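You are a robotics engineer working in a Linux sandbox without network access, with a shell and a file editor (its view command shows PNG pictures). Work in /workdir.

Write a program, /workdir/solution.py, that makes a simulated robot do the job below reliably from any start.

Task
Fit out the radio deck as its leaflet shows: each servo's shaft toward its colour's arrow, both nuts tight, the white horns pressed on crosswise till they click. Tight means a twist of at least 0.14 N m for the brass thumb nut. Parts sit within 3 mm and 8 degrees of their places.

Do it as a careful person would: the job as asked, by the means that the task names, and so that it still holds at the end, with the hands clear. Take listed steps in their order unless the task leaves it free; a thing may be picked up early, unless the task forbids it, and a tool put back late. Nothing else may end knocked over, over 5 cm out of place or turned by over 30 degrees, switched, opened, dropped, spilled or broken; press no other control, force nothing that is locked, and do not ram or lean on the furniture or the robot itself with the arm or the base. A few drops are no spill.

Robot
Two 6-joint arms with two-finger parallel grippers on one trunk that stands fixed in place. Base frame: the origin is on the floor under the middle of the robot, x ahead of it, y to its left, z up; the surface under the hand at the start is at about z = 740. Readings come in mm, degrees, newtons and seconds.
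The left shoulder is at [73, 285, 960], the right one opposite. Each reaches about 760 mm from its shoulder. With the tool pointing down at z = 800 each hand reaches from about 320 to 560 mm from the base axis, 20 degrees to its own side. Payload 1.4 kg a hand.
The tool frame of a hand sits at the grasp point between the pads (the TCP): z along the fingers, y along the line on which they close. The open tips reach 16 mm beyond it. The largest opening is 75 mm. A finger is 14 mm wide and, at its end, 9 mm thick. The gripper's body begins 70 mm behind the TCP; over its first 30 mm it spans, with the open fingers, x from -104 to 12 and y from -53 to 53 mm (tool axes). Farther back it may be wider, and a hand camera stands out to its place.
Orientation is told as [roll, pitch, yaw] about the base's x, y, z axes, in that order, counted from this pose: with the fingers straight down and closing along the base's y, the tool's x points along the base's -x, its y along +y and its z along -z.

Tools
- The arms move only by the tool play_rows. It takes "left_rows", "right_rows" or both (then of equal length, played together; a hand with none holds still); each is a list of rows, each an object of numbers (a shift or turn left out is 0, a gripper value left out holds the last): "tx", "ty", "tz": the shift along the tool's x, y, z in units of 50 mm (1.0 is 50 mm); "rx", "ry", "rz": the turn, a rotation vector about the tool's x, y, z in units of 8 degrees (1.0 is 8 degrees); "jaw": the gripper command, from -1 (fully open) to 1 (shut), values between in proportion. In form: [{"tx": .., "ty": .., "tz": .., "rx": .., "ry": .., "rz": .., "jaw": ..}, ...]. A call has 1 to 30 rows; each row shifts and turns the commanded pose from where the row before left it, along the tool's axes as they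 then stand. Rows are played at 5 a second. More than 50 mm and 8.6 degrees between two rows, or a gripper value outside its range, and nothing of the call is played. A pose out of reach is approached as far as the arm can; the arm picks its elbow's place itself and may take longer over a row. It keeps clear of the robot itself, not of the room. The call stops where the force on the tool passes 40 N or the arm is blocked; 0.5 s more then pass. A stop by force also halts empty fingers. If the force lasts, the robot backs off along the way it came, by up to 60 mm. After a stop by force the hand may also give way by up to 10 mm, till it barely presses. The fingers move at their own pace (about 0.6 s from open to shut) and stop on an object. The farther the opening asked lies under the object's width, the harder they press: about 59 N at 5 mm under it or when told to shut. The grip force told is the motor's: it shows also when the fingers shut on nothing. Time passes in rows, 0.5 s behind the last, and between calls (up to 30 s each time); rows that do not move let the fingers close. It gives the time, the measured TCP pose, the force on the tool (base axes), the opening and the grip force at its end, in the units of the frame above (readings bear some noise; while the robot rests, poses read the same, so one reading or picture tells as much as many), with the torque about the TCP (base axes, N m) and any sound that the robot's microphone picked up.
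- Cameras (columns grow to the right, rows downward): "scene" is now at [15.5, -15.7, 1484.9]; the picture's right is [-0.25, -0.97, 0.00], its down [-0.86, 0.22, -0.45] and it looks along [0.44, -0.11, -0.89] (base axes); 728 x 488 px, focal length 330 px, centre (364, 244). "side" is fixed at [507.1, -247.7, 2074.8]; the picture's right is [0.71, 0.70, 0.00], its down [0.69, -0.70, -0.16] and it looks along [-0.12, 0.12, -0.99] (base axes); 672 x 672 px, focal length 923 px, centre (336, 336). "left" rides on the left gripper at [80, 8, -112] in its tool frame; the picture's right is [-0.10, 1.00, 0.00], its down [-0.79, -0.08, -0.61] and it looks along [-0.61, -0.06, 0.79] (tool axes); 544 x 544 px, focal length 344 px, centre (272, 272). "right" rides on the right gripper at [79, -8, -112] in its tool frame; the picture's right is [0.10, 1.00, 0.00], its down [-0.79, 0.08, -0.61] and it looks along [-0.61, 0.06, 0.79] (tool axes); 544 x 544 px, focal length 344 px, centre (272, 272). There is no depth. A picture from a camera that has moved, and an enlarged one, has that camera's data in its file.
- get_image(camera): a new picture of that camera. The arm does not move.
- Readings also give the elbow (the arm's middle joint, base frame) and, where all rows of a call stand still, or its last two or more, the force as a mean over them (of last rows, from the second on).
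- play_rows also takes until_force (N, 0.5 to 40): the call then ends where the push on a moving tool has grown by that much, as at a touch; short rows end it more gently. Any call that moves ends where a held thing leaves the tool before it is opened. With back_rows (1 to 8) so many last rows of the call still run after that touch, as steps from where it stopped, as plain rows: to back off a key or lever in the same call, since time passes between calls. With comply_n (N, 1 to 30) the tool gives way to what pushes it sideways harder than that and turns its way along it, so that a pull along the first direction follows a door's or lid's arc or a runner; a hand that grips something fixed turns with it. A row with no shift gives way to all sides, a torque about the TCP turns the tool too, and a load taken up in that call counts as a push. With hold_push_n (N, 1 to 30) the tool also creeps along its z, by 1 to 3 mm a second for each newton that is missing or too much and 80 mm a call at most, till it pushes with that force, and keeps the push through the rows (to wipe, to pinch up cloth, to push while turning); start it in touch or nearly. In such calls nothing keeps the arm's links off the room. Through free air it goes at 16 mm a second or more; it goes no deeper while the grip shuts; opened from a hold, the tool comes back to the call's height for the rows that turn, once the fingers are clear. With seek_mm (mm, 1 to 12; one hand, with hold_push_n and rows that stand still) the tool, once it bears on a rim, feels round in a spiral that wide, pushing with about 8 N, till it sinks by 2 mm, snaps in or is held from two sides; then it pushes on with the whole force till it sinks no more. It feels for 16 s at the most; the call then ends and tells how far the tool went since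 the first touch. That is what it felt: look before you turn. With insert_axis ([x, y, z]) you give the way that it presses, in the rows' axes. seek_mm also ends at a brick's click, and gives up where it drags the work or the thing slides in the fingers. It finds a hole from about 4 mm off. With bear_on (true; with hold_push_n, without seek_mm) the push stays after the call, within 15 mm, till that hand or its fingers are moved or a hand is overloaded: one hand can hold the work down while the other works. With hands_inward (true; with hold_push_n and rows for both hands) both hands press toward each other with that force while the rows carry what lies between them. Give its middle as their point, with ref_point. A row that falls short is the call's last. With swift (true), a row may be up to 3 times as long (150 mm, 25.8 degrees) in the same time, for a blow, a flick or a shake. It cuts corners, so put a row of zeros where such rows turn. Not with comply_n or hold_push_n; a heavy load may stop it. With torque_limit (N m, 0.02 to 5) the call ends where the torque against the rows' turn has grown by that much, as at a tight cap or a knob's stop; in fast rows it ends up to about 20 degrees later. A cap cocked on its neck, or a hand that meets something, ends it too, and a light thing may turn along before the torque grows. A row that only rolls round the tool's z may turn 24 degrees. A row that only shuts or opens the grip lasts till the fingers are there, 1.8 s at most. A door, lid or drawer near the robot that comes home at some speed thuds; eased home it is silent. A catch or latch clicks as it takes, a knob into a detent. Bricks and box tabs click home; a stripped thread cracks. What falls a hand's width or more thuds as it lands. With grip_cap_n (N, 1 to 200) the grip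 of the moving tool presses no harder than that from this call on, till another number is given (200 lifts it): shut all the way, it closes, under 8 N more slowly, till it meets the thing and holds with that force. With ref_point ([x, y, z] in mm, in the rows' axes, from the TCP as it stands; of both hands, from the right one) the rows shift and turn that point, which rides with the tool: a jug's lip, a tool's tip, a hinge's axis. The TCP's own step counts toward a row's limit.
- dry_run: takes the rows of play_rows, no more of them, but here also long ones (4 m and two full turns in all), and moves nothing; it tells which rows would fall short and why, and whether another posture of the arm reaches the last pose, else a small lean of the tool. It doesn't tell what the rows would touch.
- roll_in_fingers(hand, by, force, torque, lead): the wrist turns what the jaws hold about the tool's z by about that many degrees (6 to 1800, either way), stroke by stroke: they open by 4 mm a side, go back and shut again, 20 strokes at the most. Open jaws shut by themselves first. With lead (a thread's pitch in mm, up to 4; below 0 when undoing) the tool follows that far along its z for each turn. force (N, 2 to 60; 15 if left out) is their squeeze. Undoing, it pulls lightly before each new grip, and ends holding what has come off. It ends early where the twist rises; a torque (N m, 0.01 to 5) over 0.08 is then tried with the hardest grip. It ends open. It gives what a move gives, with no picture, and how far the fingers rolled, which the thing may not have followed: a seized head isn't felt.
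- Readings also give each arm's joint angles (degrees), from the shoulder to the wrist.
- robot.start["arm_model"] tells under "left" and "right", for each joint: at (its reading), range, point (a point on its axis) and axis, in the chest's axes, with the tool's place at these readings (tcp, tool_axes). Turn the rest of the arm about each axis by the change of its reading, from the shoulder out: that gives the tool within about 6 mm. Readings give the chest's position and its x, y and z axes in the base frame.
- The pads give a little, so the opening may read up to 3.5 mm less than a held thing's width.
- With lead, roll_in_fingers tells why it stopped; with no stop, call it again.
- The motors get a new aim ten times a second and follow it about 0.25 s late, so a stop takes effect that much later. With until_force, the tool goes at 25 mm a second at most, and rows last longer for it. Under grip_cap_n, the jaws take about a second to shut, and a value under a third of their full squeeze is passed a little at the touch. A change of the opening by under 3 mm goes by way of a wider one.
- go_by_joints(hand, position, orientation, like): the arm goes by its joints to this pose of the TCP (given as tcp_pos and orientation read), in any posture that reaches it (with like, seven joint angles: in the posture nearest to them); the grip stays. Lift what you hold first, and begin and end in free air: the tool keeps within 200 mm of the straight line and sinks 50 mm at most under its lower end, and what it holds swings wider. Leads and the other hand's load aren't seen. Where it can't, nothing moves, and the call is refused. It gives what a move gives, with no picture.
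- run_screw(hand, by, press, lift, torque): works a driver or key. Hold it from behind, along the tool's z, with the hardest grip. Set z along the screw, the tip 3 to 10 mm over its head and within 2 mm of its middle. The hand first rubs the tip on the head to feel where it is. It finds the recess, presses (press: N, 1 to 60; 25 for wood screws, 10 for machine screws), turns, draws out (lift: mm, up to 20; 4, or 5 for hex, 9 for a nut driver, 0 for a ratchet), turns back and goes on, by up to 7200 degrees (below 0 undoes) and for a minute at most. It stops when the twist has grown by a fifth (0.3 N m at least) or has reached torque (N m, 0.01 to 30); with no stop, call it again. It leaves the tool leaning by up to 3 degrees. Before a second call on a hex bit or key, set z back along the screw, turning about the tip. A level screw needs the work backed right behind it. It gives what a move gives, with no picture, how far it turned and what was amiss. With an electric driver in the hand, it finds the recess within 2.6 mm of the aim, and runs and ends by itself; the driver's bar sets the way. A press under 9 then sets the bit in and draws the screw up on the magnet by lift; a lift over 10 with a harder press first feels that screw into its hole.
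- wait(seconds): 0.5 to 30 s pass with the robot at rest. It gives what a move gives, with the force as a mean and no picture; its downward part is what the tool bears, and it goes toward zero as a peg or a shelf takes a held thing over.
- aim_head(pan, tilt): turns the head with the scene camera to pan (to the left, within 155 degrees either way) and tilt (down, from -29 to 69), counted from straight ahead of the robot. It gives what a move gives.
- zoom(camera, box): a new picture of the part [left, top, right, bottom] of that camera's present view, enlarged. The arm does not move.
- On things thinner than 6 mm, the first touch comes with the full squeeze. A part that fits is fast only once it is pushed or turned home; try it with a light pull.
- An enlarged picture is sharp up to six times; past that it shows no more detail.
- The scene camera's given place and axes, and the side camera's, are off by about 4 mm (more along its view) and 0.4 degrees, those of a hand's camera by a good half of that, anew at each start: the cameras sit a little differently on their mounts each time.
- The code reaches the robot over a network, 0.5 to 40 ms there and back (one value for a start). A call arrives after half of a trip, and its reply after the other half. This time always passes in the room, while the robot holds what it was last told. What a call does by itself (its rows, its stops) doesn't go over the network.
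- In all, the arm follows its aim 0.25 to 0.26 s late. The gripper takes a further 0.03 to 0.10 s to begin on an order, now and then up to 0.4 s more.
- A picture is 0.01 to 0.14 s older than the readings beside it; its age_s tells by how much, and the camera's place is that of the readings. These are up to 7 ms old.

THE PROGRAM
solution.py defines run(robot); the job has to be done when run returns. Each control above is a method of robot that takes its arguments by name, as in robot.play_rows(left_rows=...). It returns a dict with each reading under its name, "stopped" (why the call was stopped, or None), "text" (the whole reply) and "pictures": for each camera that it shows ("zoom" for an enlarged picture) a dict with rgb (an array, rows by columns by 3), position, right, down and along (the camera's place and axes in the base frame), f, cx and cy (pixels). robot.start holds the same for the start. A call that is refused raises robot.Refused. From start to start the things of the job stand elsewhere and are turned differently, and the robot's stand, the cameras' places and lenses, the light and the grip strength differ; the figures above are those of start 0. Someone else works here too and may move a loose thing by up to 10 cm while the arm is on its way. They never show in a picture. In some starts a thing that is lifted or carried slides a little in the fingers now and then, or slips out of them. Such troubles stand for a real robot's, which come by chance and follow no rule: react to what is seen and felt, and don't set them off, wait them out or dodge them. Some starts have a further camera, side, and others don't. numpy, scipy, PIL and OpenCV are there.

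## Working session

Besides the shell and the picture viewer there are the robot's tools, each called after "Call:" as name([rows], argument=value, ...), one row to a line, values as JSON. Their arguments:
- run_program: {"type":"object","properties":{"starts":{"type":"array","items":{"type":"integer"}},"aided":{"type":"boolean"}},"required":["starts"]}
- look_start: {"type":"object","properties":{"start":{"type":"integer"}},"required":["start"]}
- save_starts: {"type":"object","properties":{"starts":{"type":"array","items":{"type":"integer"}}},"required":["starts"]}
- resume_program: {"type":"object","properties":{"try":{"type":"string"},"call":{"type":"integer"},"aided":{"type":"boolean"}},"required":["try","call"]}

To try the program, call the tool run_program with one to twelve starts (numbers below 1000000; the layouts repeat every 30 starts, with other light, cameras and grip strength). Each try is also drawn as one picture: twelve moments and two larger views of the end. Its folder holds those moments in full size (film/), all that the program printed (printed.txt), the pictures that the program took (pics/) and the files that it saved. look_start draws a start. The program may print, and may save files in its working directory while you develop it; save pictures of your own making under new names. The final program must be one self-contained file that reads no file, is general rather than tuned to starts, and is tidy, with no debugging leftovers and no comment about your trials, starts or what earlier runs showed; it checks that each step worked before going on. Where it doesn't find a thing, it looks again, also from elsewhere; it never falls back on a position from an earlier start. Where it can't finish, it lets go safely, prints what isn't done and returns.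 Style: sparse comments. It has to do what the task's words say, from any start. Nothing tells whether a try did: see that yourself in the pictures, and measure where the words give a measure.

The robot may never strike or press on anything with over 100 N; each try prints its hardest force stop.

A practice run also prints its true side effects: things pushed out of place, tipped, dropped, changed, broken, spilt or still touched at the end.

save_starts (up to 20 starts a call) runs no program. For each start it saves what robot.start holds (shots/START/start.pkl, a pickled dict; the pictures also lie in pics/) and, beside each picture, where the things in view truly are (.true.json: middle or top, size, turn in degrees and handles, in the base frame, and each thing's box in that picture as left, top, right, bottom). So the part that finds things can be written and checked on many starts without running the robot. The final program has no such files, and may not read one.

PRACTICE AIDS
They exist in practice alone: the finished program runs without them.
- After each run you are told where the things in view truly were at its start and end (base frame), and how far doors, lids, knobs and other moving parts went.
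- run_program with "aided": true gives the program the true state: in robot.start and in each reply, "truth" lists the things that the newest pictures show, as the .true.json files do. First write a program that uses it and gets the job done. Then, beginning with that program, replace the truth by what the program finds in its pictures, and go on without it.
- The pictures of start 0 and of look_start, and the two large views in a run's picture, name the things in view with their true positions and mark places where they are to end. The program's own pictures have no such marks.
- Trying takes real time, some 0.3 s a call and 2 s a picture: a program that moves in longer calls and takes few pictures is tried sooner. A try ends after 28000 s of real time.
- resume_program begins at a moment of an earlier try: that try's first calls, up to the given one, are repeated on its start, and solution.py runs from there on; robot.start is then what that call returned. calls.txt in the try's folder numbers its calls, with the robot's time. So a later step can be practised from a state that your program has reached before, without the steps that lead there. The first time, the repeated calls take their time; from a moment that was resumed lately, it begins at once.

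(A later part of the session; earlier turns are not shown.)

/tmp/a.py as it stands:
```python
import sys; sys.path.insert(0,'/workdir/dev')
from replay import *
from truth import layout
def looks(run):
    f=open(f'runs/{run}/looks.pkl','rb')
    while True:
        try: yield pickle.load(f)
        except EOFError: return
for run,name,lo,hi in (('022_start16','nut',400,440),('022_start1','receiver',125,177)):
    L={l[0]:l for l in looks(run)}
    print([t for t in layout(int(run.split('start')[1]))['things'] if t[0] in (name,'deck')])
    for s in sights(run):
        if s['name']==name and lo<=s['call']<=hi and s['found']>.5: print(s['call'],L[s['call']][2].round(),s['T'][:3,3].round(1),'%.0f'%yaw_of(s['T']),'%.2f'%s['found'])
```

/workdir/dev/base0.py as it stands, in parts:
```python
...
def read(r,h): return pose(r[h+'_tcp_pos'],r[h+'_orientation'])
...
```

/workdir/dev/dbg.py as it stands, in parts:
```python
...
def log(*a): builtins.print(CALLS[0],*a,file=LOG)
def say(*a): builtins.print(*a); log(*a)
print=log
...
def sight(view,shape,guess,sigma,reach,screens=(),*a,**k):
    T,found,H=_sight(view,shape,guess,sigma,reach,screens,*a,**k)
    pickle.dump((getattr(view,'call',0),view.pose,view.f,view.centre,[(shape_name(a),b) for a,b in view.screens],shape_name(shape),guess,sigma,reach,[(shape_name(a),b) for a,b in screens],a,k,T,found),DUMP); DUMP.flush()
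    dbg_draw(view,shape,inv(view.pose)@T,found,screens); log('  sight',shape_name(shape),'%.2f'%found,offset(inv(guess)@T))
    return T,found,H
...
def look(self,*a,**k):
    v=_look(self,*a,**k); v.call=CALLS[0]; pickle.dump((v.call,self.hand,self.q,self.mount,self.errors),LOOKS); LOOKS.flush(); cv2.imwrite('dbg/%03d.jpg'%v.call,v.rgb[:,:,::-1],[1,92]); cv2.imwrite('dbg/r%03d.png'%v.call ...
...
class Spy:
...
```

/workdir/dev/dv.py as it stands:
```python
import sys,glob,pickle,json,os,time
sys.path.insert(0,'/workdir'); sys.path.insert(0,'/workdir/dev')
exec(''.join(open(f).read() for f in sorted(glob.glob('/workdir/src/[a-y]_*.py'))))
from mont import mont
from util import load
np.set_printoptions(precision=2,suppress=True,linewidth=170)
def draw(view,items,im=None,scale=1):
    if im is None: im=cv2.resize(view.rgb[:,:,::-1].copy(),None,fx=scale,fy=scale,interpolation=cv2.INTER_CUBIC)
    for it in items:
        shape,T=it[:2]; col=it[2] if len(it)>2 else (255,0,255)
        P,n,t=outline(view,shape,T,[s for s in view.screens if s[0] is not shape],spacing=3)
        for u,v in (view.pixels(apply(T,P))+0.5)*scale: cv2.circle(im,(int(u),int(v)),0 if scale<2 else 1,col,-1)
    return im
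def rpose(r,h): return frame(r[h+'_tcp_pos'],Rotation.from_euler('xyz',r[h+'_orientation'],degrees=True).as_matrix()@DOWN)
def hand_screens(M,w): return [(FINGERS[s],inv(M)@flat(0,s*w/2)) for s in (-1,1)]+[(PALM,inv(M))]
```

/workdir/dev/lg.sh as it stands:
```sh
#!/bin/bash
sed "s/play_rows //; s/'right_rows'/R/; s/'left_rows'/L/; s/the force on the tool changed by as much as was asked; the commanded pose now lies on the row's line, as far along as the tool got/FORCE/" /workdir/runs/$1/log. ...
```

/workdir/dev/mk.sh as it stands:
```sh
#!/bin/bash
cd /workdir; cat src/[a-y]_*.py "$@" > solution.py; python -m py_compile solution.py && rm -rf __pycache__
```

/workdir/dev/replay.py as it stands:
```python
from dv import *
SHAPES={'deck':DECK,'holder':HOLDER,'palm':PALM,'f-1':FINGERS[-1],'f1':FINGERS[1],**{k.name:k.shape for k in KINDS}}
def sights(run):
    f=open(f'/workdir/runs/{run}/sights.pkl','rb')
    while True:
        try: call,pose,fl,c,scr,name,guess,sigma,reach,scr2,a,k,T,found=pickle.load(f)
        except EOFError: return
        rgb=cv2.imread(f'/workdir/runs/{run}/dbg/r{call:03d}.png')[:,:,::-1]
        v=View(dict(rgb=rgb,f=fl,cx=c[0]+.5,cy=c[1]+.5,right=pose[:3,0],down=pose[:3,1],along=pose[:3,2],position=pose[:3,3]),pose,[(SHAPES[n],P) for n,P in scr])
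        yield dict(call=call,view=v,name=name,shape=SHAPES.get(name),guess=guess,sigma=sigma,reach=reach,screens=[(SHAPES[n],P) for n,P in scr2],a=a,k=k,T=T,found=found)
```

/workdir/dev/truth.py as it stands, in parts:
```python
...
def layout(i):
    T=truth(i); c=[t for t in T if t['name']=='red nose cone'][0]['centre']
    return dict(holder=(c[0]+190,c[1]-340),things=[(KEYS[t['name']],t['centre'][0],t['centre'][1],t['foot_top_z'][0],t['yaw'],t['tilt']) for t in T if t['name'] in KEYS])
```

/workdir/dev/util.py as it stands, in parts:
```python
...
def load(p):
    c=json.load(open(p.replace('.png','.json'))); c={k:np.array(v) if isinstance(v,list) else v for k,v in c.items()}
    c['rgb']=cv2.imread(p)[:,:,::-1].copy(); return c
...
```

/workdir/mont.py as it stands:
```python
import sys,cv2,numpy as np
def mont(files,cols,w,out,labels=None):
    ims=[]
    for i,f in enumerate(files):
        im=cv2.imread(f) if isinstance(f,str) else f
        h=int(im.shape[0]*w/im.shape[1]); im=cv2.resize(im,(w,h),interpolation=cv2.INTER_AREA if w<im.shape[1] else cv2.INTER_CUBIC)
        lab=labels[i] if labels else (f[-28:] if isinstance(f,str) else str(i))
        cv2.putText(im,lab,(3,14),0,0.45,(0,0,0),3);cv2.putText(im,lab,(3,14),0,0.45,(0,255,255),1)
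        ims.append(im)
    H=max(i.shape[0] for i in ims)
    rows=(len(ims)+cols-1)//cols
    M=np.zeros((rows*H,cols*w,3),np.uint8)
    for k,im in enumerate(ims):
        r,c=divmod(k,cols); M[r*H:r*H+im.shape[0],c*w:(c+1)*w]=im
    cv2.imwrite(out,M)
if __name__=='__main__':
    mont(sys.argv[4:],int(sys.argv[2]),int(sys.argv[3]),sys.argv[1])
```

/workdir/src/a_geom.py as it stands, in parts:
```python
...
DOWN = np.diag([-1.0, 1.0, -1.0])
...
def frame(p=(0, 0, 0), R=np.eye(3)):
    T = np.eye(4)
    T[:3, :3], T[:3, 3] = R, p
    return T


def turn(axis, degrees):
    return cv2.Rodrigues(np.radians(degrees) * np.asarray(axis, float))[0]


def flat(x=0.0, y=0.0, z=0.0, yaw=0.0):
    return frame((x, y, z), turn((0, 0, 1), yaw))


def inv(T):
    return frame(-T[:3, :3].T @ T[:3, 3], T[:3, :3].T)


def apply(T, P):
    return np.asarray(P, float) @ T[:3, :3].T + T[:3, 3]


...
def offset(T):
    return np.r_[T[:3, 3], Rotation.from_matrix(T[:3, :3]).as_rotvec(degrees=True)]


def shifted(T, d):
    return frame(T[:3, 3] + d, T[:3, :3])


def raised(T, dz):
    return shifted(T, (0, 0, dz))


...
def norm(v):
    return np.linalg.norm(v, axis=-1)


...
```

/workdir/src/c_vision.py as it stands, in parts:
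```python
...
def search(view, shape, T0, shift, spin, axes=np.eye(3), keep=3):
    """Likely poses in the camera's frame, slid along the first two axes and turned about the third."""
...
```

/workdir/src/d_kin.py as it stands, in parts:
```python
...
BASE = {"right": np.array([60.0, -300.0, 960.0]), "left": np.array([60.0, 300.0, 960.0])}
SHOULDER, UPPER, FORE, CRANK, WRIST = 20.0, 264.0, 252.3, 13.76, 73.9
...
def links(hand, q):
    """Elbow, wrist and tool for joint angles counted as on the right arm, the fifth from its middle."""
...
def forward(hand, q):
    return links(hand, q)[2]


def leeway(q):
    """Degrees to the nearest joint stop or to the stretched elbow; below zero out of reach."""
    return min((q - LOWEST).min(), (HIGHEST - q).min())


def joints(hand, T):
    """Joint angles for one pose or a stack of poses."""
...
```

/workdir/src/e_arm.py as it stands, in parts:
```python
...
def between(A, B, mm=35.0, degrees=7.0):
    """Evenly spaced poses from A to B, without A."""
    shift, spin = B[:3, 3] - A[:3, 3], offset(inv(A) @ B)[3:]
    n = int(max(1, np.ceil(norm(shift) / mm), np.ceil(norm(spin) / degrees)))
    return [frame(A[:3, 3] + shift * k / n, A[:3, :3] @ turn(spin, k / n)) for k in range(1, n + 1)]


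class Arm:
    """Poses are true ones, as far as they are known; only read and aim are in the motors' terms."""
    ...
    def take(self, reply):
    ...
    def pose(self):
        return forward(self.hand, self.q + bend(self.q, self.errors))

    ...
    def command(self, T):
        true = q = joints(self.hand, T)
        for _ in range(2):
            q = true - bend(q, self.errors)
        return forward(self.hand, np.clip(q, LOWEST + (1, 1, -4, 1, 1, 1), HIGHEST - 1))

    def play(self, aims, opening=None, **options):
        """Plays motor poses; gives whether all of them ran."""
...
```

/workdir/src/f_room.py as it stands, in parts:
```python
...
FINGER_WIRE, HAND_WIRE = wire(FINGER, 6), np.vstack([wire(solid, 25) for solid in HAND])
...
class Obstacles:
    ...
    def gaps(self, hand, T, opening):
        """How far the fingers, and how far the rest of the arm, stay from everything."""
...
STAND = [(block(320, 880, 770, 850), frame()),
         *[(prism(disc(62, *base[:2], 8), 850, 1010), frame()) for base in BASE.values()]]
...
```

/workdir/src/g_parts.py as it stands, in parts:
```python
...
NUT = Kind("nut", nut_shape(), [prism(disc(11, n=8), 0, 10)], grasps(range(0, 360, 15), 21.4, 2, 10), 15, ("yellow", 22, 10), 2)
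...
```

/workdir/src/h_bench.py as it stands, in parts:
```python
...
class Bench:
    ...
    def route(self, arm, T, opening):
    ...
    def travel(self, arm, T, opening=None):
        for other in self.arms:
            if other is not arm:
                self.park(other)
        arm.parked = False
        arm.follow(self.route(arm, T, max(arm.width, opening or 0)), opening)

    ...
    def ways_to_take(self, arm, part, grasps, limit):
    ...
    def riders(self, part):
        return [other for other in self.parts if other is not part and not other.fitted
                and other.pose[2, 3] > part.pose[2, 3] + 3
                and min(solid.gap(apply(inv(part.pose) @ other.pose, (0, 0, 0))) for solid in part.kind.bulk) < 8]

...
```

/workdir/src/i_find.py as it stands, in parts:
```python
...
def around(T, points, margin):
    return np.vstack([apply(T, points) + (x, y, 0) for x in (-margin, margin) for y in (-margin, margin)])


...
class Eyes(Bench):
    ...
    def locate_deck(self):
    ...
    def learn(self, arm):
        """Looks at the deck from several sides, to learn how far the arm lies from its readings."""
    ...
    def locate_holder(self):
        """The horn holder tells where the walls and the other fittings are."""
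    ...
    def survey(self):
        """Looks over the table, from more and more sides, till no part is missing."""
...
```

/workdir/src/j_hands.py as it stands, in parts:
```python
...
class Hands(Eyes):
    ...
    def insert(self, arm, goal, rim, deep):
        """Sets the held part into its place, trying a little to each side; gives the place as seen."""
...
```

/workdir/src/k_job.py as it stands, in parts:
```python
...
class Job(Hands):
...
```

```bash
cd /workdir; sed -i "s/\[(SHAPES\[n\],P) for n,P in scr2\]/[(SHAPES.get(n,DECK[1:2]),P) for n,P in scr2]/" dev/replay.py; python /tmp/a.py
```

```text
[('deck', 318.0, -162.0, 740.0, -83.0, 0), ('nut', 319.0, -322.0, 740.0, -49.0, 0), ('nut', 518.0, 27.0, 740.0, -28.0, 0)]
401 [  23.   14.  123.   40.    1. -112.] [ 356.8 -219.3  816.3] -81 0.95
405 [ 28.  62.  53.  54. -12. 111.] [495.7  33.6 734.6] 14 0.98
409 [ 27.  68.  47.  56. -18. 104.] [494.6  30.1 730.7] 13 0.98
411 [ 27.  69.  50.  52. -18. 104.] [498.   31.9 735.1] 20 0.98
416 [  46.   68.   47.   57.   15. -109.] [483.3  19.5 719.9] 23 0.96
423 [37. 34. 71. 50.  1. -0.] [497.2  28.  736.6] 0 0.99
425 [  48.   67.   46.   57.   20. -103.] [496.2  33.4 734.4] -8 0.99
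434 [37. 38. 65. 51.  1. -0.] [489.4  23.3 735.7] 11 0.97
436 [ 29.  62.  51.  57.  -9. 109.] [494.8  30.2 732.2] 3 0.96
[('deck', 319.0, -169.0, 740.0, -86.0, 0), ('receiver', 547.0, -354.0, 740.0, -57.0, 0)]
127 [ -5.  60.  49.  65.  -5. -41.] [ 572.6 -349.3  740.9] -57 0.99
131 [-1. 51. 71. 46. 25. 48.] [ 562.6 -348.1  737.4] -57 0.92
133 [-1. 51. 76. 41. 26. 49.] [ 562.5 -346.9  738. ] -57 1.00
140 [-1. 52. 77. 39. 26. 49.] [ 555.1 -348.2  749.6] -57 0.99
142 [49. 40. 96. 26. 24. 41.] [397.5  25.9 767.2] -0 0.98
153 [ 48.  60.  52.  72.   2. -46.] [403.7  31.9 746.3] 1 1.00
157 [ 47.  58.  56.  67.  -2. -47.] [408.6  46.7 741.4] 1 0.71
161 [ 46.  58.  56.  64.  -6. -48.] [399.3  27.4 742.7] 2 0.52
166 [45. 26. 87. 52.  1. -4.] [404.6  29.8 745.7] 0 0.99
168 [ 46.  58.  54.  67.  -2. -47.] [398.2  26.3 742. ] 1 0.96
170 [ 46.  57.  60.  64.  -2. -48.] [397.   27.4 741.9] 1 1.00
```

```bash
cd /workdir; python mont.py /tmp/m.png 3 544 runs/022_start16/dbg/{409,416}.jpg runs/022_start1/dbg/153.jpg
```

```text
(no output)
```

View /tmp/m.png

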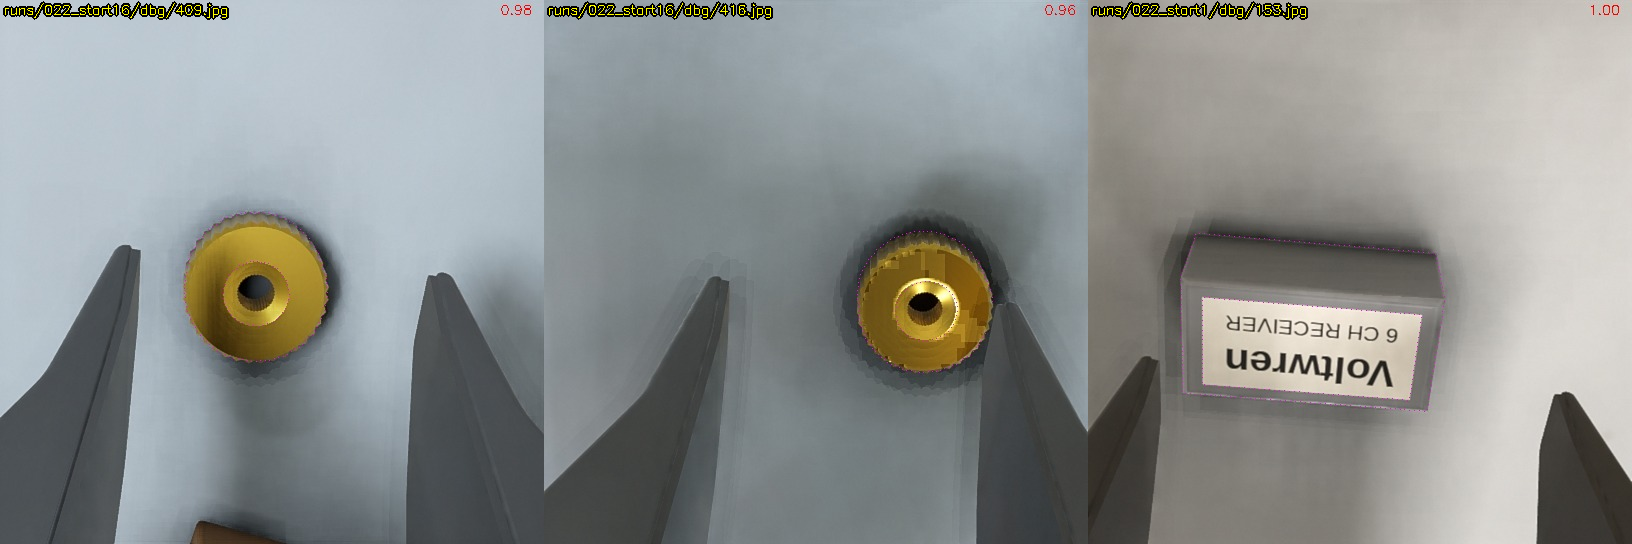

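```bash
cd /workdir; cat >> /tmp/a.py <<'E'
print()
L={l[0]:l for l in looks('022_start16')}
js=sorted(j for j in glob.glob('runs/022_start16/pics/*.json') if not os.path.basename(j).startswith('000'))
J=dict(zip(L,js))
for s in sights('022_start16'):
    if s['name']=='nut' and 403<=s['call'] and s['found']>.5:
        v=s['view']; d=json.load(open(J[s['call']]))
        print(s['call'],'cam',v.pose[:3,3].round(1),'told',d['position'],d['age_s'],'in cam',(inv(v.pose)@s['T'])[:3,3].round(1),'f',v.f,d['f'],'guess',s['guess'][:3,3].round(1))
E
python /tmp/a.py | tail -8; sed -n '413,419p' runs/022_start16/calls.txt
```

```text
405 cam [478.   74.4 931.6] told [488.5, 76.7, 940.1] 0.042 in cam [ -1.6 -36.2 198.7] f 638.6 638.6 guess [495.1  29.7 740. ]
409 cam [479.4  67.1 918.1] told [489.4, 69.4, 925.5] 0.021 in cam [ -2.4 -19.6 190.6] f 1207.1 1207.1 guess [495.7  33.6 740. ]
411 cam [477.2  62.4 900.8] told [487.8, 64.9, 907.3] 0.046 in cam [  7.  -17.4 168.8] f 1255.7 1255.7 guess [494.6  30.1 740. ]
416 cam [544.7  18.9 900.3] told [548.3, 24.8, 915.0] 0.02 in cam [ 11.9 -22.  188.9] f 1120.4 1120.4 guess [498.   31.9 740. ]
423 cam [ 343.   -99.5 1004.5] told [356.5, -88.2, 1006.8] 0.026 in cam [  -0.3 -123.1  310.8] f 1928.9 1928.9 guess [494.   25.4 740. ]
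425 cam [531.9  21.4 934.8] told [534.5, 26.6, 948.4] 0.046 in cam [  2.7 -25.7 202.2] f 1255.7 1255.7 guess [497.2  28.  740. ]
434 cam [ 355.9  -89.9 1000.3] told [370.3, -77.9, 1004.1] 0.047 in cam [   2.5 -134.5  287.4] f 1799.0 1799.0 guess [481.9  17.3 740. ]
436 cam [471.7  78.2 930.7] told [483.1, 80.4, 939.3] 0.023 in cam [  1.2 -43.6 200.9] f 649.7 649.7 guess [489.4  23.3 740. ]
413 590.4 s play_rows
414 597.6 s play_rows
415 600.3 s play_rows
416 600.3 s zoom
417 601.8 s play_rows
418 601.8 s zoom
419 602.8 s play_rows
```

```bash
cd /workdir
cat > dev/e11.py <<'E'
def run(robot):
    B=Job(Spy(robot)); arm=B.arms[0]
    B.locate_deck(); B.learn(arm); B.locate_holder(); B.survey()
    part=max((p for p in B.parts if p.kind is NUT),key=lambda p:p.pose[1,3])
    ways=sorted(B.ways_to_take(arm,part,[g for g in NUT.grasps if not g.roll],lambda:9),key=lambda w:w[0])[:12]
    ways=sorted(ways,key=lambda w:joints('right',part.pose@w[1].entry)[5])
    for cost,g,op in (ways[-1],ways[0],ways[-2],ways[1]):
        T=raised(part.pose@g.entry,30); B.travel(arm,T,op)
        for k in range(5):
            v=arm.look(around(part.pose,NUT.corners,16))
            P,found,_=sight(v,NUT.shape,part.pose,(3,3,3,.7,.7,5),16,spin=7)
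            say(k,'read-target',arm.pose[:3,3]-T[:3,3],'nut',P[:3,3],'%.2f'%found)
            arm.take(arm.robot.wait(seconds=0.5))
E
dev/mk.sh dev/dbg.py dev/e11.py
```

```text
(no output)
```

Call:
run_program(starts=[16])

```text
start 16: the program ran to its end; ended at 200 s after 125 calls; force stops 0; side effects: none; picture: runs/023_start16/film.png
truly, at the start (base frame, mm): plywood deck middle [318.0, -162.0, 781.0], turned -83.0 degrees; red servo middle [434.0, -139.0, 763.0], turned 163.0 degrees; yellow servo middle [354.0, 111.0, 763.0], turned -39.0 degrees; green servo middle [457.0, -263.0, 763.0], turned -66.0 degrees; blue radio battery middle [296.0, -404.0, 752.0], turned -96.0 degrees; grey receiver middle [371.0, -397.0, 752.0], turned -128.0 degrees; black clamp strap middle [549.0, -278.0, 747.0], turned -178.0 degrees; white servo horn middle [291.0, 54.0, 745.0], turned -43.0 degrees; white servo horn middle [444.0, 12.0, 745.0], turned -175.0 degrees; white servo horn middle [382.0, -327.0, 745.0], turned -72.0 degrees; brass thumb nut middle [319.0, -322.0, 745.0], turned -49.0 degrees; brass thumb nut middle [518.0, 27.0, 745.0], turned -28.0 degrees; red nose cone middle [350.0, 240.0, 871.0], turned -90.0 degrees; broken black propeller middle [350.0, 250.0, 843.0], turned -90.0 degrees; horn holder middle [540.0, -100.0, 748.0], turned -90.0 degrees; orange propeller middle [515.0, 230.0, 771.0], turned -90.0 degrees
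truly, at the end (base frame, mm): plywood deck middle [318.0, -162.0, 781.0], turned -83.0 degrees; red servo middle [434.0, -139.0, 763.0], turned 163.0 degrees; yellow servo middle [354.0, 111.0, 763.0], turned -39.0 degrees; green servo middle [457.0, -263.0, 763.0], turned -66.0 degrees; blue radio battery middle [296.0, -404.0, 752.0], turned -96.0 degrees; grey receiver middle [371.0, -397.0, 752.0], turned -128.0 degrees; black clamp strap middle [549.0, -278.0, 747.0], turned -178.0 degrees; white servo horn middle [291.0, 54.0, 745.0], turned -43.0 degrees; white servo horn middle [444.0, 12.0, 745.0], turned -175.0 degrees; white servo horn middle [382.0, -327.0, 745.0], turned -72.0 degrees; brass thumb nut middle [319.0, -322.0, 745.0], turned -49.0 degrees; brass thumb nut middle [518.0, 27.0, 745.0], turned -28.0 degrees; horn holder middle [540.0, -100.0, 748.0], turned -90.0 degrees; orange propeller middle [515.0, 230.0, 771.0], turned -90.0 degrees; propeller holder middle [515.0, 230.0, 759.0], turned -90.0 degrees; radio deck leaflet middle [681.0, -162.0, 873.0], turned -90.0 degrees
0 read-target [ 3.8 -0.1  9.9] nut [497.8  33.  734.5] 0.99
1 read-target [ 4.  -0.5 10.1] nut [498.2  32.7 734.8] 0.98
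2 read-target [ 4.  -0.5 10. ] nut [498.1  32.7 734.8] 0.97
3 read-target [ 4.  -0.5  9.9] nut [498.2  32.8 735. ] 0.97
4 read-target [ 3.9 -0.6  9.8] nut [498.1  32.8 734.9] 0.99
0 read-target [-2.5 -0.2 -6. ] nut [497.7  33.1 736.6] 0.97
1 read-target [-2.6 -0.1 -5.9] nut [497.6  33.3 736.6] 0.97
2 read-target [-2.6 -0.1 -5.9] nut [497.6  33.3 736.8] 0.98
3 read-target [-2.6 -0.1 -5.9] nut [497.6  33.3 736.7] 0.99
4 read-target [-2.7 -0.1 -5.9] nut [497.6  33.3 736.8] 0.99
0 read-target [-1.7  1.9 -1.7] nut [497.8  32.6 734.3] 0.98
1 read-target [-1.5  1.5 -1.6] nut [498.1  32.3 734.6] 0.99
2 read-target [-1.5  1.5 -1.7] nut [498.1  32.3 734.6] 0.99
3 read-target [-1.5  1.4 -1.8] nut [498.2  32.3 734.6] 0.98
4 read-target [-1.6  1.4 -1.8] nut [498.1  32.3 734.7] 0.98
0 read-target [ -1.4  -1.  -13.6] nut [488.4  17.3 740.7] 0.06
1 read-target [ -3.8  -3.  -16.2] nut [497.1  33.5 735.9] 0.99
2 read-target [ -3.8  -3.  -16.2] nut [497.2  33.5 736. ] 0.99
3 read-target [ -3.9  -3.  -16.2] nut [497.2  33.4 736. ] 0.99
4 read-target [ -3.9  -3.  -16.2] nut [497.3  33.4 736. ] 0.99
```

```bash
cd /workdir; cat > dev/e11.py <<'E'
def follow(self,path,opening=None):
    ok=self.play([self.command(T) for T in path],opening)
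    if not ok: say('STOP')
    log('follow',len(path),self.read[:3,3]-self.aim[:3,3],self.q-joints(self.hand,self.aim))
Arm.follow=follow
def run(robot):
    B=Job(Spy(robot)); arm=B.arms[0]
    B.locate_deck(); B.learn(arm); B.locate_holder(); B.survey()
    part=max((p for p in B.parts if p.kind is NUT),key=lambda p:p.pose[1,3])
    ways=sorted(B.ways_to_take(arm,part,[g for g in NUT.grasps if not g.roll],lambda:9),key=lambda w:w[0])[:12]
    ways=sorted(ways,key=lambda w:joints('right',part.pose@w[1].entry)[5])
    for slow in (0,1):
      for cost,g,op in (ways[-1],ways[0],ways[-2],ways[1]):
        T=raised(part.pose@g.entry,30)
        path=B.route(arm,T,op)
        if slow: path=[P for A,C in zip([arm.pose]+path,path) for P in between(A,C,18,5)]
        arm.follow(path,op)
        for k in range(3):
            log(k,'read-aim',arm.read[:3,3]-arm.aim[:3,3],arm.q-joints('right',arm.aim))
            arm.take(arm.robot.wait(seconds=1))
E
dev/mk.sh dev/dbg.py dev/e11.py
```

```text
(no output)
```

Call:
run_program(starts=[16])

```text
start 16: the program ran to its end; ended at 295 s after 124 calls; force stops 0; side effects: none; picture: runs/024_start16/film.png
truly, at the start (base frame, mm): plywood deck middle [318.0, -162.0, 781.0], turned -83.0 degrees; red servo middle [434.0, -139.0, 763.0], turned 163.0 degrees; yellow servo middle [354.0, 111.0, 763.0], turned -39.0 degrees; green servo middle [457.0, -263.0, 763.0], turned -66.0 degrees; blue radio battery middle [296.0, -404.0, 752.0], turned -96.0 degrees; grey receiver middle [371.0, -397.0, 752.0], turned -128.0 degrees; black clamp strap middle [549.0, -278.0, 747.0], turned -178.0 degrees; white servo horn middle [291.0, 54.0, 745.0], turned -43.0 degrees; white servo horn middle [444.0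, 12.0, 745.0], turned -175.0 degrees; white servo horn middle [382.0, -327.0, 745.0], turned -72.0 degrees; brass thumb nut middle [319.0, -322.0, 745.0], turned -49.0 degrees; brass thumb nut middle [518.0, 27.0, 745.0], turned -28.0 degrees; red nose cone middle [350.0, 240.0, 871.0], turned -90.0 degrees; broken black propeller middle [350.0, 250.0, 843.0], turned -90.0 degrees; horn holder middle [540.0, -100.0, 748.0], turned -90.0 degrees; orange propeller middle [515.0, 230.0, 771.0], turned -90.0 degrees
truly, at the end (base frame, mm): plywood deck middle [318.0, -162.0, 781.0], turned -83.0 degrees; red servo middle [434.0, -139.0, 763.0], turned 163.0 degrees; yellow servo middle [354.0, 111.0, 763.0], turned -39.0 degrees; green servo middle [457.0, -263.0, 763.0], turned -66.0 degrees; blue radio battery middle [296.0, -404.0, 752.0], turned -96.0 degrees; grey receiver middle [371.0, -397.0, 752.0], turned -128.0 degrees; black clamp strap middle [549.0, -278.0, 747.0], turned -178.0 degrees; white servo horn middle [291.0, 54.0, 745.0], turned -43.0 degrees; white servo horn middle [444.0, 12.0, 745.0], turned -175.0 degrees; white servo horn middle [382.0, -327.0, 745.0], turned -72.0 degrees; brass thumb nut middle [319.0, -322.0, 745.0], turned -49.0 degrees; brass thumb nut middle [518.0, 27.0, 745.0], turned -28.0 degrees; horn holder middle [540.0, -100.0, 748.0], turned -90.0 degrees; orange propeller middle [515.0, 230.0, 771.0], turned -90.0 degrees; propeller holder middle [515.0, 230.0, 759.0], turned -90.0 degrees; radio deck leaflet middle [681.0, -162.0, 873.0], turned -90.0 degrees
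```

```bash
cd /workdir; grep -E "follow|read-aim|STOP|reach" runs/024_start16/log.txt | cut -c1-200
```

```text
2 follow 19 [ 0.6 -0.5 -0.1] [ 1.   0.1 -0.1  0.1  1.4  0.4]
3 follow 7 [-1.3 -0.8  1.3] [-0.1 -0.2 -0.   0.4 -0.1  0. ]
6 follow 9 [ 0.  -0.4 -0.2] [-0.2 -0.3  0.4 -0.4 -0.1  0.3]
8 follow 8 [-1.2 -0.4  0.3] [ 0.4  0.2 -0.4  0.8  0.6 -0.1]
10 follow 14 [-0.5 -0.4 -0.4] [-0.2 -0.3  0.5 -0.4 -0.4 -0.5]
12 follow 5 [ 0.6 -1.6  1. ] [-0.2 -0.5  0.5 -0.4  0.1  0.1]
14 follow 5 [-2.2  1.3 -0.6] [ 0.2 -0.   0.1  0.3 -0.   0.2]
16 follow 7 [ 0.4 -0.   0.5] [ 0.1  0.1 -0.2  0.1  0.1 -0.2]
31 follow 6 [ 0.7 -0.9 -0.4] [-0.2 -0.3  0.6 -0.8 -0.1  0. ]
38 follow 7 [-1.4  0.5  1.1] [ 0.1 -0.5  0.5 -0.3 -0.1  0.3]
44 follow 4 [-1.4 -2.  -4.1] [0.  0.2 0.5 0.  0.2 0.2]
49 follow 4 [ 1.4  1.7 -1.9] [-0.1  0.6 -0.4 -0.2 -0.2  0.1]
54 follow 13 [ 1.5 -1.3 -0.7] [-0.3  0.6 -0.3 -0.   0.  -0.3]
60 follow 7 [0.1 0.3 0.8] [ 0.  -0.8  0.9 -0.9 -0.1  0. ]
66 follow 7 [-0.2 -1.6  2.7] [-0.2 -0.3 -0.1  0.3  0.1  0.2]
68 follow 6 [-0.1  0.8  3.8] [ 0.  -0.3 -0.2  0.1 -0.1  0. ]
70 follow 7 [-0.1  1.5 -2.4] [-0.1  0.7 -0.5  0.2 -0.4  0.2]
75 follow 20 [ 0.6  0.8 -1.3] [ 0.3  0.3  0.1 -0.2  0.1  0.2]
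81 follow 17 [ 2.5 -0.7  6. ] [-0.1 -0.4 -0.6  0.6  0.1 -0.1]
81 0 read-aim [ 2.5 -0.7  6. ] [-0.1 -0.4 -0.6  0.6  0.1 -0.1]
82 1 read-aim [ 2.8 -1.2  6.3] [-0.2 -0.4 -0.6  0.6  0.1 -0. ]
83 2 read-aim [ 2.8 -1.2  6.3] [-0.2 -0.4 -0.6  0.6  0.1 -0. ]
86 follow 39 [-0.9 -0.9 -6.1] [-0.   0.7 -0.2 -0.  -0.1  0.4]
86 0 read-aim [-0.9 -0.9 -6.1] [-0.   0.7 -0.2 -0.  -0.1  0.4]
87 1 read-aim [-1.5 -1.6 -6.8] [-0.   0.8 -0.1  0.1 -0.2  0.4]
88 2 read-aim [-1.5 -1.6 -6.8] [-0.   0.8 -0.1  0.1 -0.2  0.4]
91 follow 47 [1.5 2.3 5.2] [ 0.2  0.  -1.2  0.9  0.1  0.1]
91 0 read-aim [1.5 2.3 5.2] [ 0.2  0.  -1.2  0.9  0.1  0.1]
92 1 read-aim [1.6 2.  5.4] [ 0.1 -0.  -1.2  0.9  0.   0. ]
93 2 read-aim [1.6 1.9 5.3] [ 0.1 -0.  -1.2  0.9  0.   0. ]
96 follow 45 [ 2.6 -0.4  6.5] [-0.2 -0.5 -0.5  0.4 -0.1  0.2]
96 0 read-aim [ 2.6 -0.4  6.5] [-0.2 -0.5 -0.5  0.4 -0.1  0.2]
97 1 read-aim [1.8 0.2 6.1] [-0.1 -0.5 -0.3  0.3 -0.1  0.2]
98 2 read-aim [1.8 0.2 6. ] [-0.1 -0.5 -0.3  0.3 -0.1  0.2]
102 follow 90 [-0.2 -0.1  4.5] [ 0.  -0.5 -0.   0.4  0.  -0.4]
102 0 read-aim [-0.2 -0.1  4.5] [ 0.  -0.5 -0.   0.4  0.  -0.4]
103 1 read-aim [-0.3  0.   4.7] [ 0.  -0.5 -0.   0.4  0.  -0.4]
104 2 read-aim [-0.2  0.   4.7] [ 0.  -0.5 -0.1  0.4  0.  -0.4]
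108 follow 78 [2.6 2.3 5.3] [-0.1 -0.  -1.   0.3 -0.2  0.5]
108 0 read-aim [2.6 2.3 5.3] [-0.1 -0.  -1.   0.3 -0.2  0.5]
109 1 read-aim [2.7 1.8 5.2] [-0.1  0.1 -1.2  0.5 -0.2  0.6]
110 2 read-aim [2.7 2.  4.8] [-0.1  0.1 -1.3  0.5 -0.2  0.6]
115 follow 91 [0.9 1.5 4.4] [ 0.1 -0.4 -0.2  0.1  0.   0.1]
115 0 read-aim [0.9 1.5 4.4] [ 0.1 -0.4 -0.2  0.1  0.   0.1]
116 1 read-aim [0.5 0.9 3.3] [ 0.  -0.4  0.   0.  -0.   0.1]
117 2 read-aim [0.5 0.8 3.2] [ 0.  -0.4  0.  -0.  -0.   0.1]
121 follow 90 [ 0.7 -0.7  5.2] [-0.2 -0.6 -0.1  0.4 -0.3  0.4]
121 0 read-aim [ 0.7 -0.7  5.2] [-0.2 -0.6 -0.1  0.4 -0.3  0.4]
122 1 read-aim [ 0.7 -0.7  5.4] [-0.2 -0.6 -0.1  0.4 -0.3  0.4]
123 2 read-aim [ 0.6 -0.9  4.8] [-0.2 -0.5 -0.2  0.5 -0.3  0.4]
```

```bash
cd /workdir; grep -E "read-target" runs/023_start16/log.txt | tail -5 | cut -c1-80; c=$(grep -E "read-target" runs/023_start16/log.txt | tail -5 | head -1 | cut -d' ' -f1); python mont.py /tmp/m.png 2 450 runs/023_start16/dbg/$(printf %03d $c).jpg runs/023_start16/dbg/$(printf %03d $((c+2))).jpg; sed -n "$((c-3)),$((c+2))p" runs/023_start16/calls.txt; ls runs/023_start16/pics/*.json | tail -5 | head -2 | xargs cat
```

```text
116 0 read-target [ -1.4  -1.  -13.6] nut [488.4  17.3 740.7] 0.06
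118 1 read-target [ -3.8  -3.  -16.2] nut [497.1  33.5 735.9] 0.99
120 2 read-target [ -3.8  -3.  -16.2] nut [497.2  33.5 736. ] 0.99
122 3 read-target [ -3.9  -3.  -16.2] nut [497.2  33.4 736. ] 0.99
124 4 read-target [ -3.9  -3.  -16.2] nut [497.3  33.4 736. ] 0.99
113 186.2 s zoom
114 187.4 s wait
115 193.8 s play_rows
116 193.8 s zoom
117 194.9 s wait
118 194.9 s zoom
{"position": [506.1, -86.2, 854.7], "right": [-0.9936, 0.0123, -0.1124], "down": [-0.0957, 0.4384, 0.8938], "along": [0.0602, 0.8988, -0.4343], "f": 1199.4, "cx": 272.0, "cy": 505.6, "age_s": 0.051}{"position": [504.0, -87.6, 852.8], "right": [-0.9945, 0.0117, -0.1038], "down": [-0.088, 0.4432, 0.8921], "along": [0.0564, 0.8963, -0.4397], "f": 1191.7, "cx": 294.5, "cy": 478.2, "age_s": 0.049}
```

View /tmp/m.png

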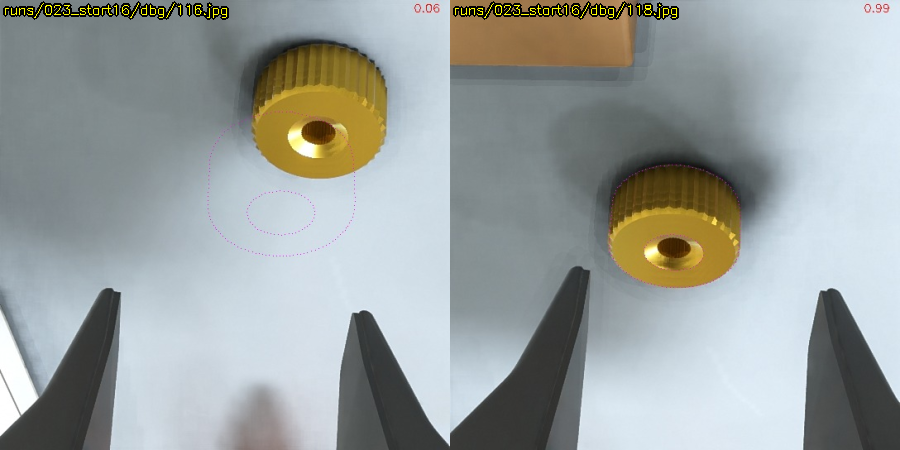

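```bash
cd /workdir
python - <<'E'
import sys; sys.path.insert(0,'dev')
from truth import layout
import numpy as np
for i in range(30):
    L=layout(i); hx,hy=L['holder']; d=[t for t in L['things'] if t[0]=='deck'][0]
    print(i,(int(hx),int(hy)),'deck',int(d[1]),int(d[2]),int(d[4]),' '.join('%s(%d,%d|w%d l%d)'%(t[0][:4],t[1],t[2],t[2]-hy+345,hx+45-t[1]) for t in L['things'] if t[2]-hy+345<50 or t[1]<215))
E
dev/lg.sh 022_start4 150 | awk '$1<83' | grep -E "sight (horn|strap)" | awk '$4>0.6'; cat dev/t14.py
```

```text
0 (540, -100) deck 300 -43 91 
1 (540, -100) deck 319 -169 -86 
2 (540, -100) deck 325 -170 -90 
3 (490, -150) deck 270 -184 -90 batt(190,-377|w118 l345)
4 (590, -100) deck 375 -179 88 rece(566,-410|w35 l69)
5 (640, -100) deck 410 -172 -97 nut(510,-407|w38 l175)
6 (640, -100) deck 425 -170 -90 
7 (540, -100) deck 325 -170 -90 
8 (540, -100) deck 312 -142 -92 nut(418,-415|w30 l167)
9 (490, -150) deck 278 -178 80 
10 (540, -100) deck 323 -80 -99 
11 (490, -150) deck 276 -30 -93 rece(329,-458|w37 l206) horn(483,-460|w35 l52)
12 (540, -100) deck 308 -176 -81 nut(379,-401|w44 l206)
13 (640, -100) deck 442 -78 81 nut(343,-416|w29 l342)
14 (540, -100) deck 348 -33 98 
15 (540, -100) deck 307 -152 -98 nut(474,-407|w38 l111) nut(525,-424|w21 l60)
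16 (540, -100) deck 318 -162 -83 batt(296,-404|w41 l289) rece(371,-397|w48 l214)
17 (690, -250) deck 475 -320 -90 horn(532,-572|w23 l203)
18 (590, -150) deck 359 -223 -93 
19 (540, -100) deck 310 -126 -80 nut(392,-405|w40 l193) nut(254,-422|w23 l331)
20 (490, -100) deck 264 -187 -90 nut(398,-401|w44 l137)
21 (540, -150) deck 334 -245 -89 nut(283,-463|w32 l302)
22 (590, -100) deck 382 -83 96 nut(320,-402|w43 l315)
23 (490, -200) deck 245 -259 -93 
24 (540, -100) deck 303 -168 -80 nut(346,-408|w37 l239)
25 (590, -150) deck 351 -185 -89 
26 (540, -150) deck 325 -220 -90 nut(373,-447|w48 l212)
27 (540, -100) deck 315 -179 -81 rece(516,-403|w42 l69)
28 (640, -100) deck 404 -158 -100 
29 (490, -100) deck 259 -176 -93 
27   sight horn 0.81 [ -5.   -0.5   4.2  -0.7  -1.6 -56.5]
28   sight horn 0.94 [ 1.8  1.2 -0.9  0.4  0.7 66.8]
34   sight strap 0.77 [ 31.5  13.4  -0.5  -0.6   1.2 -67.6]
40   sight strap 0.65 [12.8 30.4 -0.4  0.2  0.7 -0.1]
42   sight horn 0.97 [-0.6 -2.  -0.7 -0.4  0.7 26.3]
51   sight strap 0.64 [-11.4   5.    0.4   0.6   0.9 -92. ]
52   sight strap 0.66 [ 31.6   3.5   0.    0.5   0.8 -92.1]
54   sight strap 0.65 [-45.    8.3   0.4   0.9  -0.4  88. ]
58   sight strap 0.64 [-35.6   8.4  -1.6   0.3   0.1  91.7]
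58   sight strap 0.68 [-42.4   3.1   6.4  -0.3  -0.9  88.5]
60   sight strap 0.70 [ 32.6  14.5  -0.4  -1.1  -0.  -67.8]
63   sight strap 0.62 [-4.5 -7.7 -3.  -0.1  1.4 -1.8]
63   sight strap 0.62 [ -1.7 -23.3  -2.1  -0.2   1.1  -0.2]
from dv import *
from truth import layout
K={'red':SERVOS['red'],'green':SERVOS['green'],'yellow':SERVOS['yellow'],'battery':BATTERY,'receiver':RECEIVER,'strap':STRAP,'horn':HORN,'nut':NUT}
class Rb: pass
def bench(i):
    r=Rb(); r.start=pickle.load(open(f'/workdir/shots/{i}/start.pkl','rb')); B=Bench(r); L=layout(i); B.room=flat(*L['holder'],740)
    for n,x,y,z,yaw,t in L['things']:
        if n=='deck': B.deck=flat(x,y,z,yaw)
        else: B.parts.append(Part(K[n],flat(x,y,z,yaw)))
    return B
def jobs(B):
    J=[(SERVOS[c],flat(x,0,DECK_TOP-24.5,0 if s>0 else 180)) for c,(x,s) in SLOTS.items()]
    J+=[(RECEIVER,flat(BED_X,BED_Y,DECK_TOP)),(BATTERY,flat(BED_X,-BED_Y,DECK_TOP)),(STRAP,flat(BED_X,0,DECK_TOP+24))]
    J+=[(NUT,flat(BED_X,y,DECK_TOP+30)) for y in (-48,48)]+[(HORN,flat(x,10*s,DECK_TOP-24.5+39.3)) for x,s in SLOTS.values()]
    return J
if __name__=='__main__':
  for i in map(int,sys.argv[1:]):
    B=bench(i); out=[]; t0=time.time()
    for kind,g in jobs(B):
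        goals=[B.deck@g@flat(yaw=a) for a in range(0,360,kind.period)]; ml=0 if kind is NUT else 25
        c=[(B.plan_direct(p,goals,ml),p) for p in B.parts if p.kind is kind and not p.fitted]
        if not c: continue
        d,p=min(c,key=lambda a:a[0][0])
        if d[0]<6: out.append('%s %.1f%s'%(kind.name[:3],d[0],'L'*(d[1].hand=='left')))
        else:
            t=B.plan_take(p); P=B.plan_rest(t[1],p,t[2],goals,ml) if t[0]<np.inf else None
            if P is not None: p.pose=P
            out.append('%s [%.0f: %.0f%s>%.1f]'%(kind.name[:3],d[0],t[0],'L'*(t[0]<99 and t[1].hand=='left'),B.plan_direct(p,goals,ml)[0]))
        p.pose=goals[0]; p.fitted=True
    print(i,'%.0fs'%(time.time()-t0),', '.join(out),flush=True)
```

```bash
cd /workdir; cat > dev/e12.py <<'E'
def run(robot):
    arm=Arm(robot,'right'); rng=np.random.default_rng(0); out=[]
    obst=Obstacles(STAND,[])
    while len(out)<260:
        T=flat(rng.uniform(180,290),rng.uniform(-470,-30),rng.choice([760,830,890]),rng.uniform(-180,180))@frame(R=turn((0,1,0),-rng.uniform(-35,45))@DOWN)
        if leeway(joints('right',T))<2: continue
        g=min(obst.gaps('right',T,50))
        if not -5<g<45: continue
        S=shifted(T,(120,0,40))
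        if leeway(joints('right',S))<2: continue
        q0,q1=arm.q,joints('right',S)
        path=[forward('right',q) for q in np.linspace(q0,q1,6)[1:]]+[T]
        rows=[dict(zip(("tx","ty","tz","rx","ry","rz"),(offset(inv(A)@B)/(50,50,50,8,8,8)).tolist())) for A,B in zip([arm.read]+path,path)]
        try: r=robot.dry_run(right_rows=rows)
        except robot.Refused as e: log('refused',e); continue
        if not out: log(r)
        out.append((T,g,r['text'])); log('%.0f'%g,r['text'][:200].replace('\n','|'))
    pickle.dump(out,open('dry.pkl','wb'))
E
dev/mk.sh dev/dbg.py dev/e12.py
```

```text
(no output)
```

Call:
run_program(starts=[3])

```text
start 3: the program ran to its end; ended at 7 s after 260 calls; force stops 0; side effects: none; picture: runs/025_start3/film.png
truly, at the start (base frame, mm): plywood deck middle [270.0, -184.0, 781.0], turned -90.0 degrees; red servo middle [429.0, -227.0, 763.0], turned -91.0 degrees; yellow servo middle [279.0, -374.0, 763.0], turned -123.0 degrees; green servo middle [368.0, -11.0, 763.0], turned -108.0 degrees; blue radio battery middle [190.0, -377.0, 752.0], turned 63.0 degrees; grey receiver middle [307.0, -432.0, 752.0], turned 20.0 degrees; black clamp strap middle [429.0, -288.0, 747.0], turned -94.0 degrees; white servo horn middle [492.0, -386.0, 745.0], turned -14.0 degrees; white servo horn middle [493.0, -433.0, 745.0], turned -101.0 degrees; white servo horn middle [395.0, -127.0, 745.0], turned -54.0 degrees; brass thumb nut middle [419.0, -371.0, 745.0], turned 161.0 degrees; brass thumb nut middle [450.0, -426.0, 745.0], turned -62.0 degrees; red nose cone middle [300.0, 190.0, 871.0], turned -90.0 degrees; broken black propeller middle [300.0, 200.0, 843.0], turned -90.0 degrees; orange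 propeller middle [465.0, 180.0, 771.0], turned -90.0 degrees; propeller holder middle [465.0, 180.0, 759.0], turned -90.0 degrees
truly, at the end (base frame, mm): plywood deck middle [270.0, -184.0, 781.0], turned -90.0 degrees; red servo middle [429.0, -227.0, 763.0], turned -91.0 degrees; yellow servo middle [279.0, -374.0, 763.0], turned -123.0 degrees; green servo middle [368.0, -11.0, 763.0], turned -108.0 degrees; blue radio battery middle [190.0, -377.0, 752.0], turned 63.0 degrees; grey receiver middle [307.0, -432.0, 752.0], turned 20.0 degrees; black clamp strap middle [429.0, -288.0, 747.0], turned -94.0 degrees; white servo horn middle [492.0, -386.0, 745.0], turned -14.0 degrees; white servo horn middle [493.0, -433.0, 745.0], turned -101.0 degrees; white servo horn middle [395.0, -127.0, 745.0], turned -54.0 degrees; brass thumb nut middle [419.0, -371.0, 745.0], turned 161.0 degrees; brass thumb nut middle [450.0, -426.0, 745.0], turned -62.0 degrees; red nose cone middle [300.0, 190.0, 871.0], turned -90.0 degrees; broken black propeller middle [300.0, 200.0, 843.0], turned -90.0 degrees; orange propeller middle [465.0, 180.0, 771.0], turned -90.0 degrees; propeller holder middle [465.0, 180.0, 759.0], turned -90.0 degrees
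```

```bash
cd /workdir; head -1 runs/025_start3/log.txt | cut -c1-700; tail -n +2 runs/025_start3/log.txt | cut -d' ' -f3- | sed -E 's/[0-9.]+/N/g' | cut -c1-150| sort | uniq -c | sort -rn | head -8
```

```text
0 {'stopped': None, 'text': 'right hand would fall short: row 4, 5, 6 (row 4: the arm would meet the other arm; short by 58.0 mm and 23.0 degrees; no clear posture reaches the last pose from here)', 'right hand would fall short': 'row 4, 5, 6 (row 4: the arm would meet the other arm; short by 58.0 mm and 23.0 degrees; no clear posture reaches the last pose from here)', 'pictures': {}}
    151 every row is in reach
     44 right hand would fall short: row N (row N: the arm would meet the robot's body; short by N mm and N degrees; no clear posture reaches the last pose fr
     24 right hand would fall short: row N, N (row N: the arm would meet the other arm; short by N mm and N degrees; no clear posture reaches the last pose fr
     23 right hand would fall short: row N, N, N (row N: the arm would meet the other arm; short by N mm and N degrees; no clear posture reaches the last pose
      7 right hand would fall short: row N, N (row N: the arm would meet the other arm; short by N mm and N degrees; another posture of the arm reaches the la
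      5 right hand would fall short: row N (row N: the arm would meet the other arm; short by N mm and N degrees; no clear posture reaches the last pose from 
      3 right hand would fall short: row N, N, N, N (row N: the arm would meet the other arm; short by N mm and N degrees; no clear posture reaches the last p
      2 right hand would fall short: row N, N, N (row N: the arm would meet the other arm; short by N mm and N degrees; another posture of the arm reaches the
```

```bash
cd /workdir; cat > /tmp/a.py <<'E'
import sys; sys.path.insert(0,'/workdir/dev')
from dv import *
import re
D=[(T,g,t) for T,g,t in pickle.load(open('runs/025_start3/dry.pkl','rb')) if 'other arm' not in t]
slab=Obstacles(STAND[:1],[]); col=Obstacles(STAND[1:],[])
rows=[]
for T,g,t in D:
    q=joints('right',T); e,w,tool=links('right',q)
    P=apply(tool,HAND_WIRE); sh=BASE['right']+turn((0,0,1),q[0])@[SHOULDER,0,0]
    u=(e-sh)/norm(e-sh); s=np.clip((P-sh)@u,0,UPPER); up=norm(P-sh-s[:,None]*u).min()
    rows.append(('body' in t,min(slab.gaps('right',T,50)),min(col.gaps('right',T,50)),up,T[2,3],float(re.search(r'short by ([0-9.]+)',t).group(1)) if 'short' in t else 0))
R=np.array(rows)
for bad in (1,0):
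    S=R[R[:,0]==bad]; print(bad,len(S)); 
    S=S[np.argsort(np.minimum(S[:,1],S[:,2]))]; print(S[-25:,1:].round() .astype(int).tolist() if bad else S[:30,1:].round().astype(int).tolist())
E
python /tmp/a.py
```

```text
1 44
[[1, 43, 95, 830, 13], [2, 39, 134, 760, 13], [2, 75, 133, 830, 25], [2, 50, 116, 760, 9], [2, 33, 133, 760, 7], [2, 20, 66, 830, 22], [3, 78, 207, 760, 23], [5, 12, 93, 830, 13], [5, 44, 102, 830, 15], [5, 29, 71, 830, 11], [23, 6, 53, 890, 38], [7, 46, 111, 760, 9], [7, 39, 100, 830, 13], [7, 50, 153, 760, 10], [9, 47, 92, 830, 4], [10, 40, 145, 760, 5], [11, 37, 131, 760, 5], [11, 76, 197, 760, 14], [23, 11, 54, 890, 8], [11, 39, 88, 830, 4], [11, 55, 120, 830, 9], [12, 29, 176, 760, 5], [23, 13, 58, 890, 4], [14, 47, 100, 830, 4], [19, 73, 164, 760, 4]]
0 151
[[22, -1, 70, 830, 0], [22, 2, 45, 830, 0], [24, 2, 50, 890, 0], [5, 39, 117, 830, 0], [5, 29, 174, 760, 0], [6, 61, 123, 760, 0], [7, 64, 136, 760, 0], [7, 83, 152, 760, 0], [8, 29, 172, 760, 0], [26, 8, 50, 890, 0], [9, 44, 130, 830, 0], [9, 69, 182, 760, 0], [9, 31, 96, 830, 0], [10, 91, 150, 760, 0], [11, 83, 147, 760, 0], [53, 13, 56, 890, 0], [13, 53, 118, 760, 0], [13, 44, 122, 830, 0], [14, 31, 158, 760, 0], [15, 53, 110, 830, 0], [15, 53, 148, 760, 0], [15, 42, 90, 830, 0], [16, 42, 105, 830, 0], [34, 16, 61, 830, 0], [16, 51, 111, 760, 0], [17, 56, 121, 830, 0], [23, 19, 64, 890, 0], [19, 63, 122, 760, 0], [42, 19, 67, 890, 0], [20, 62, 117, 760, 0]]
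```

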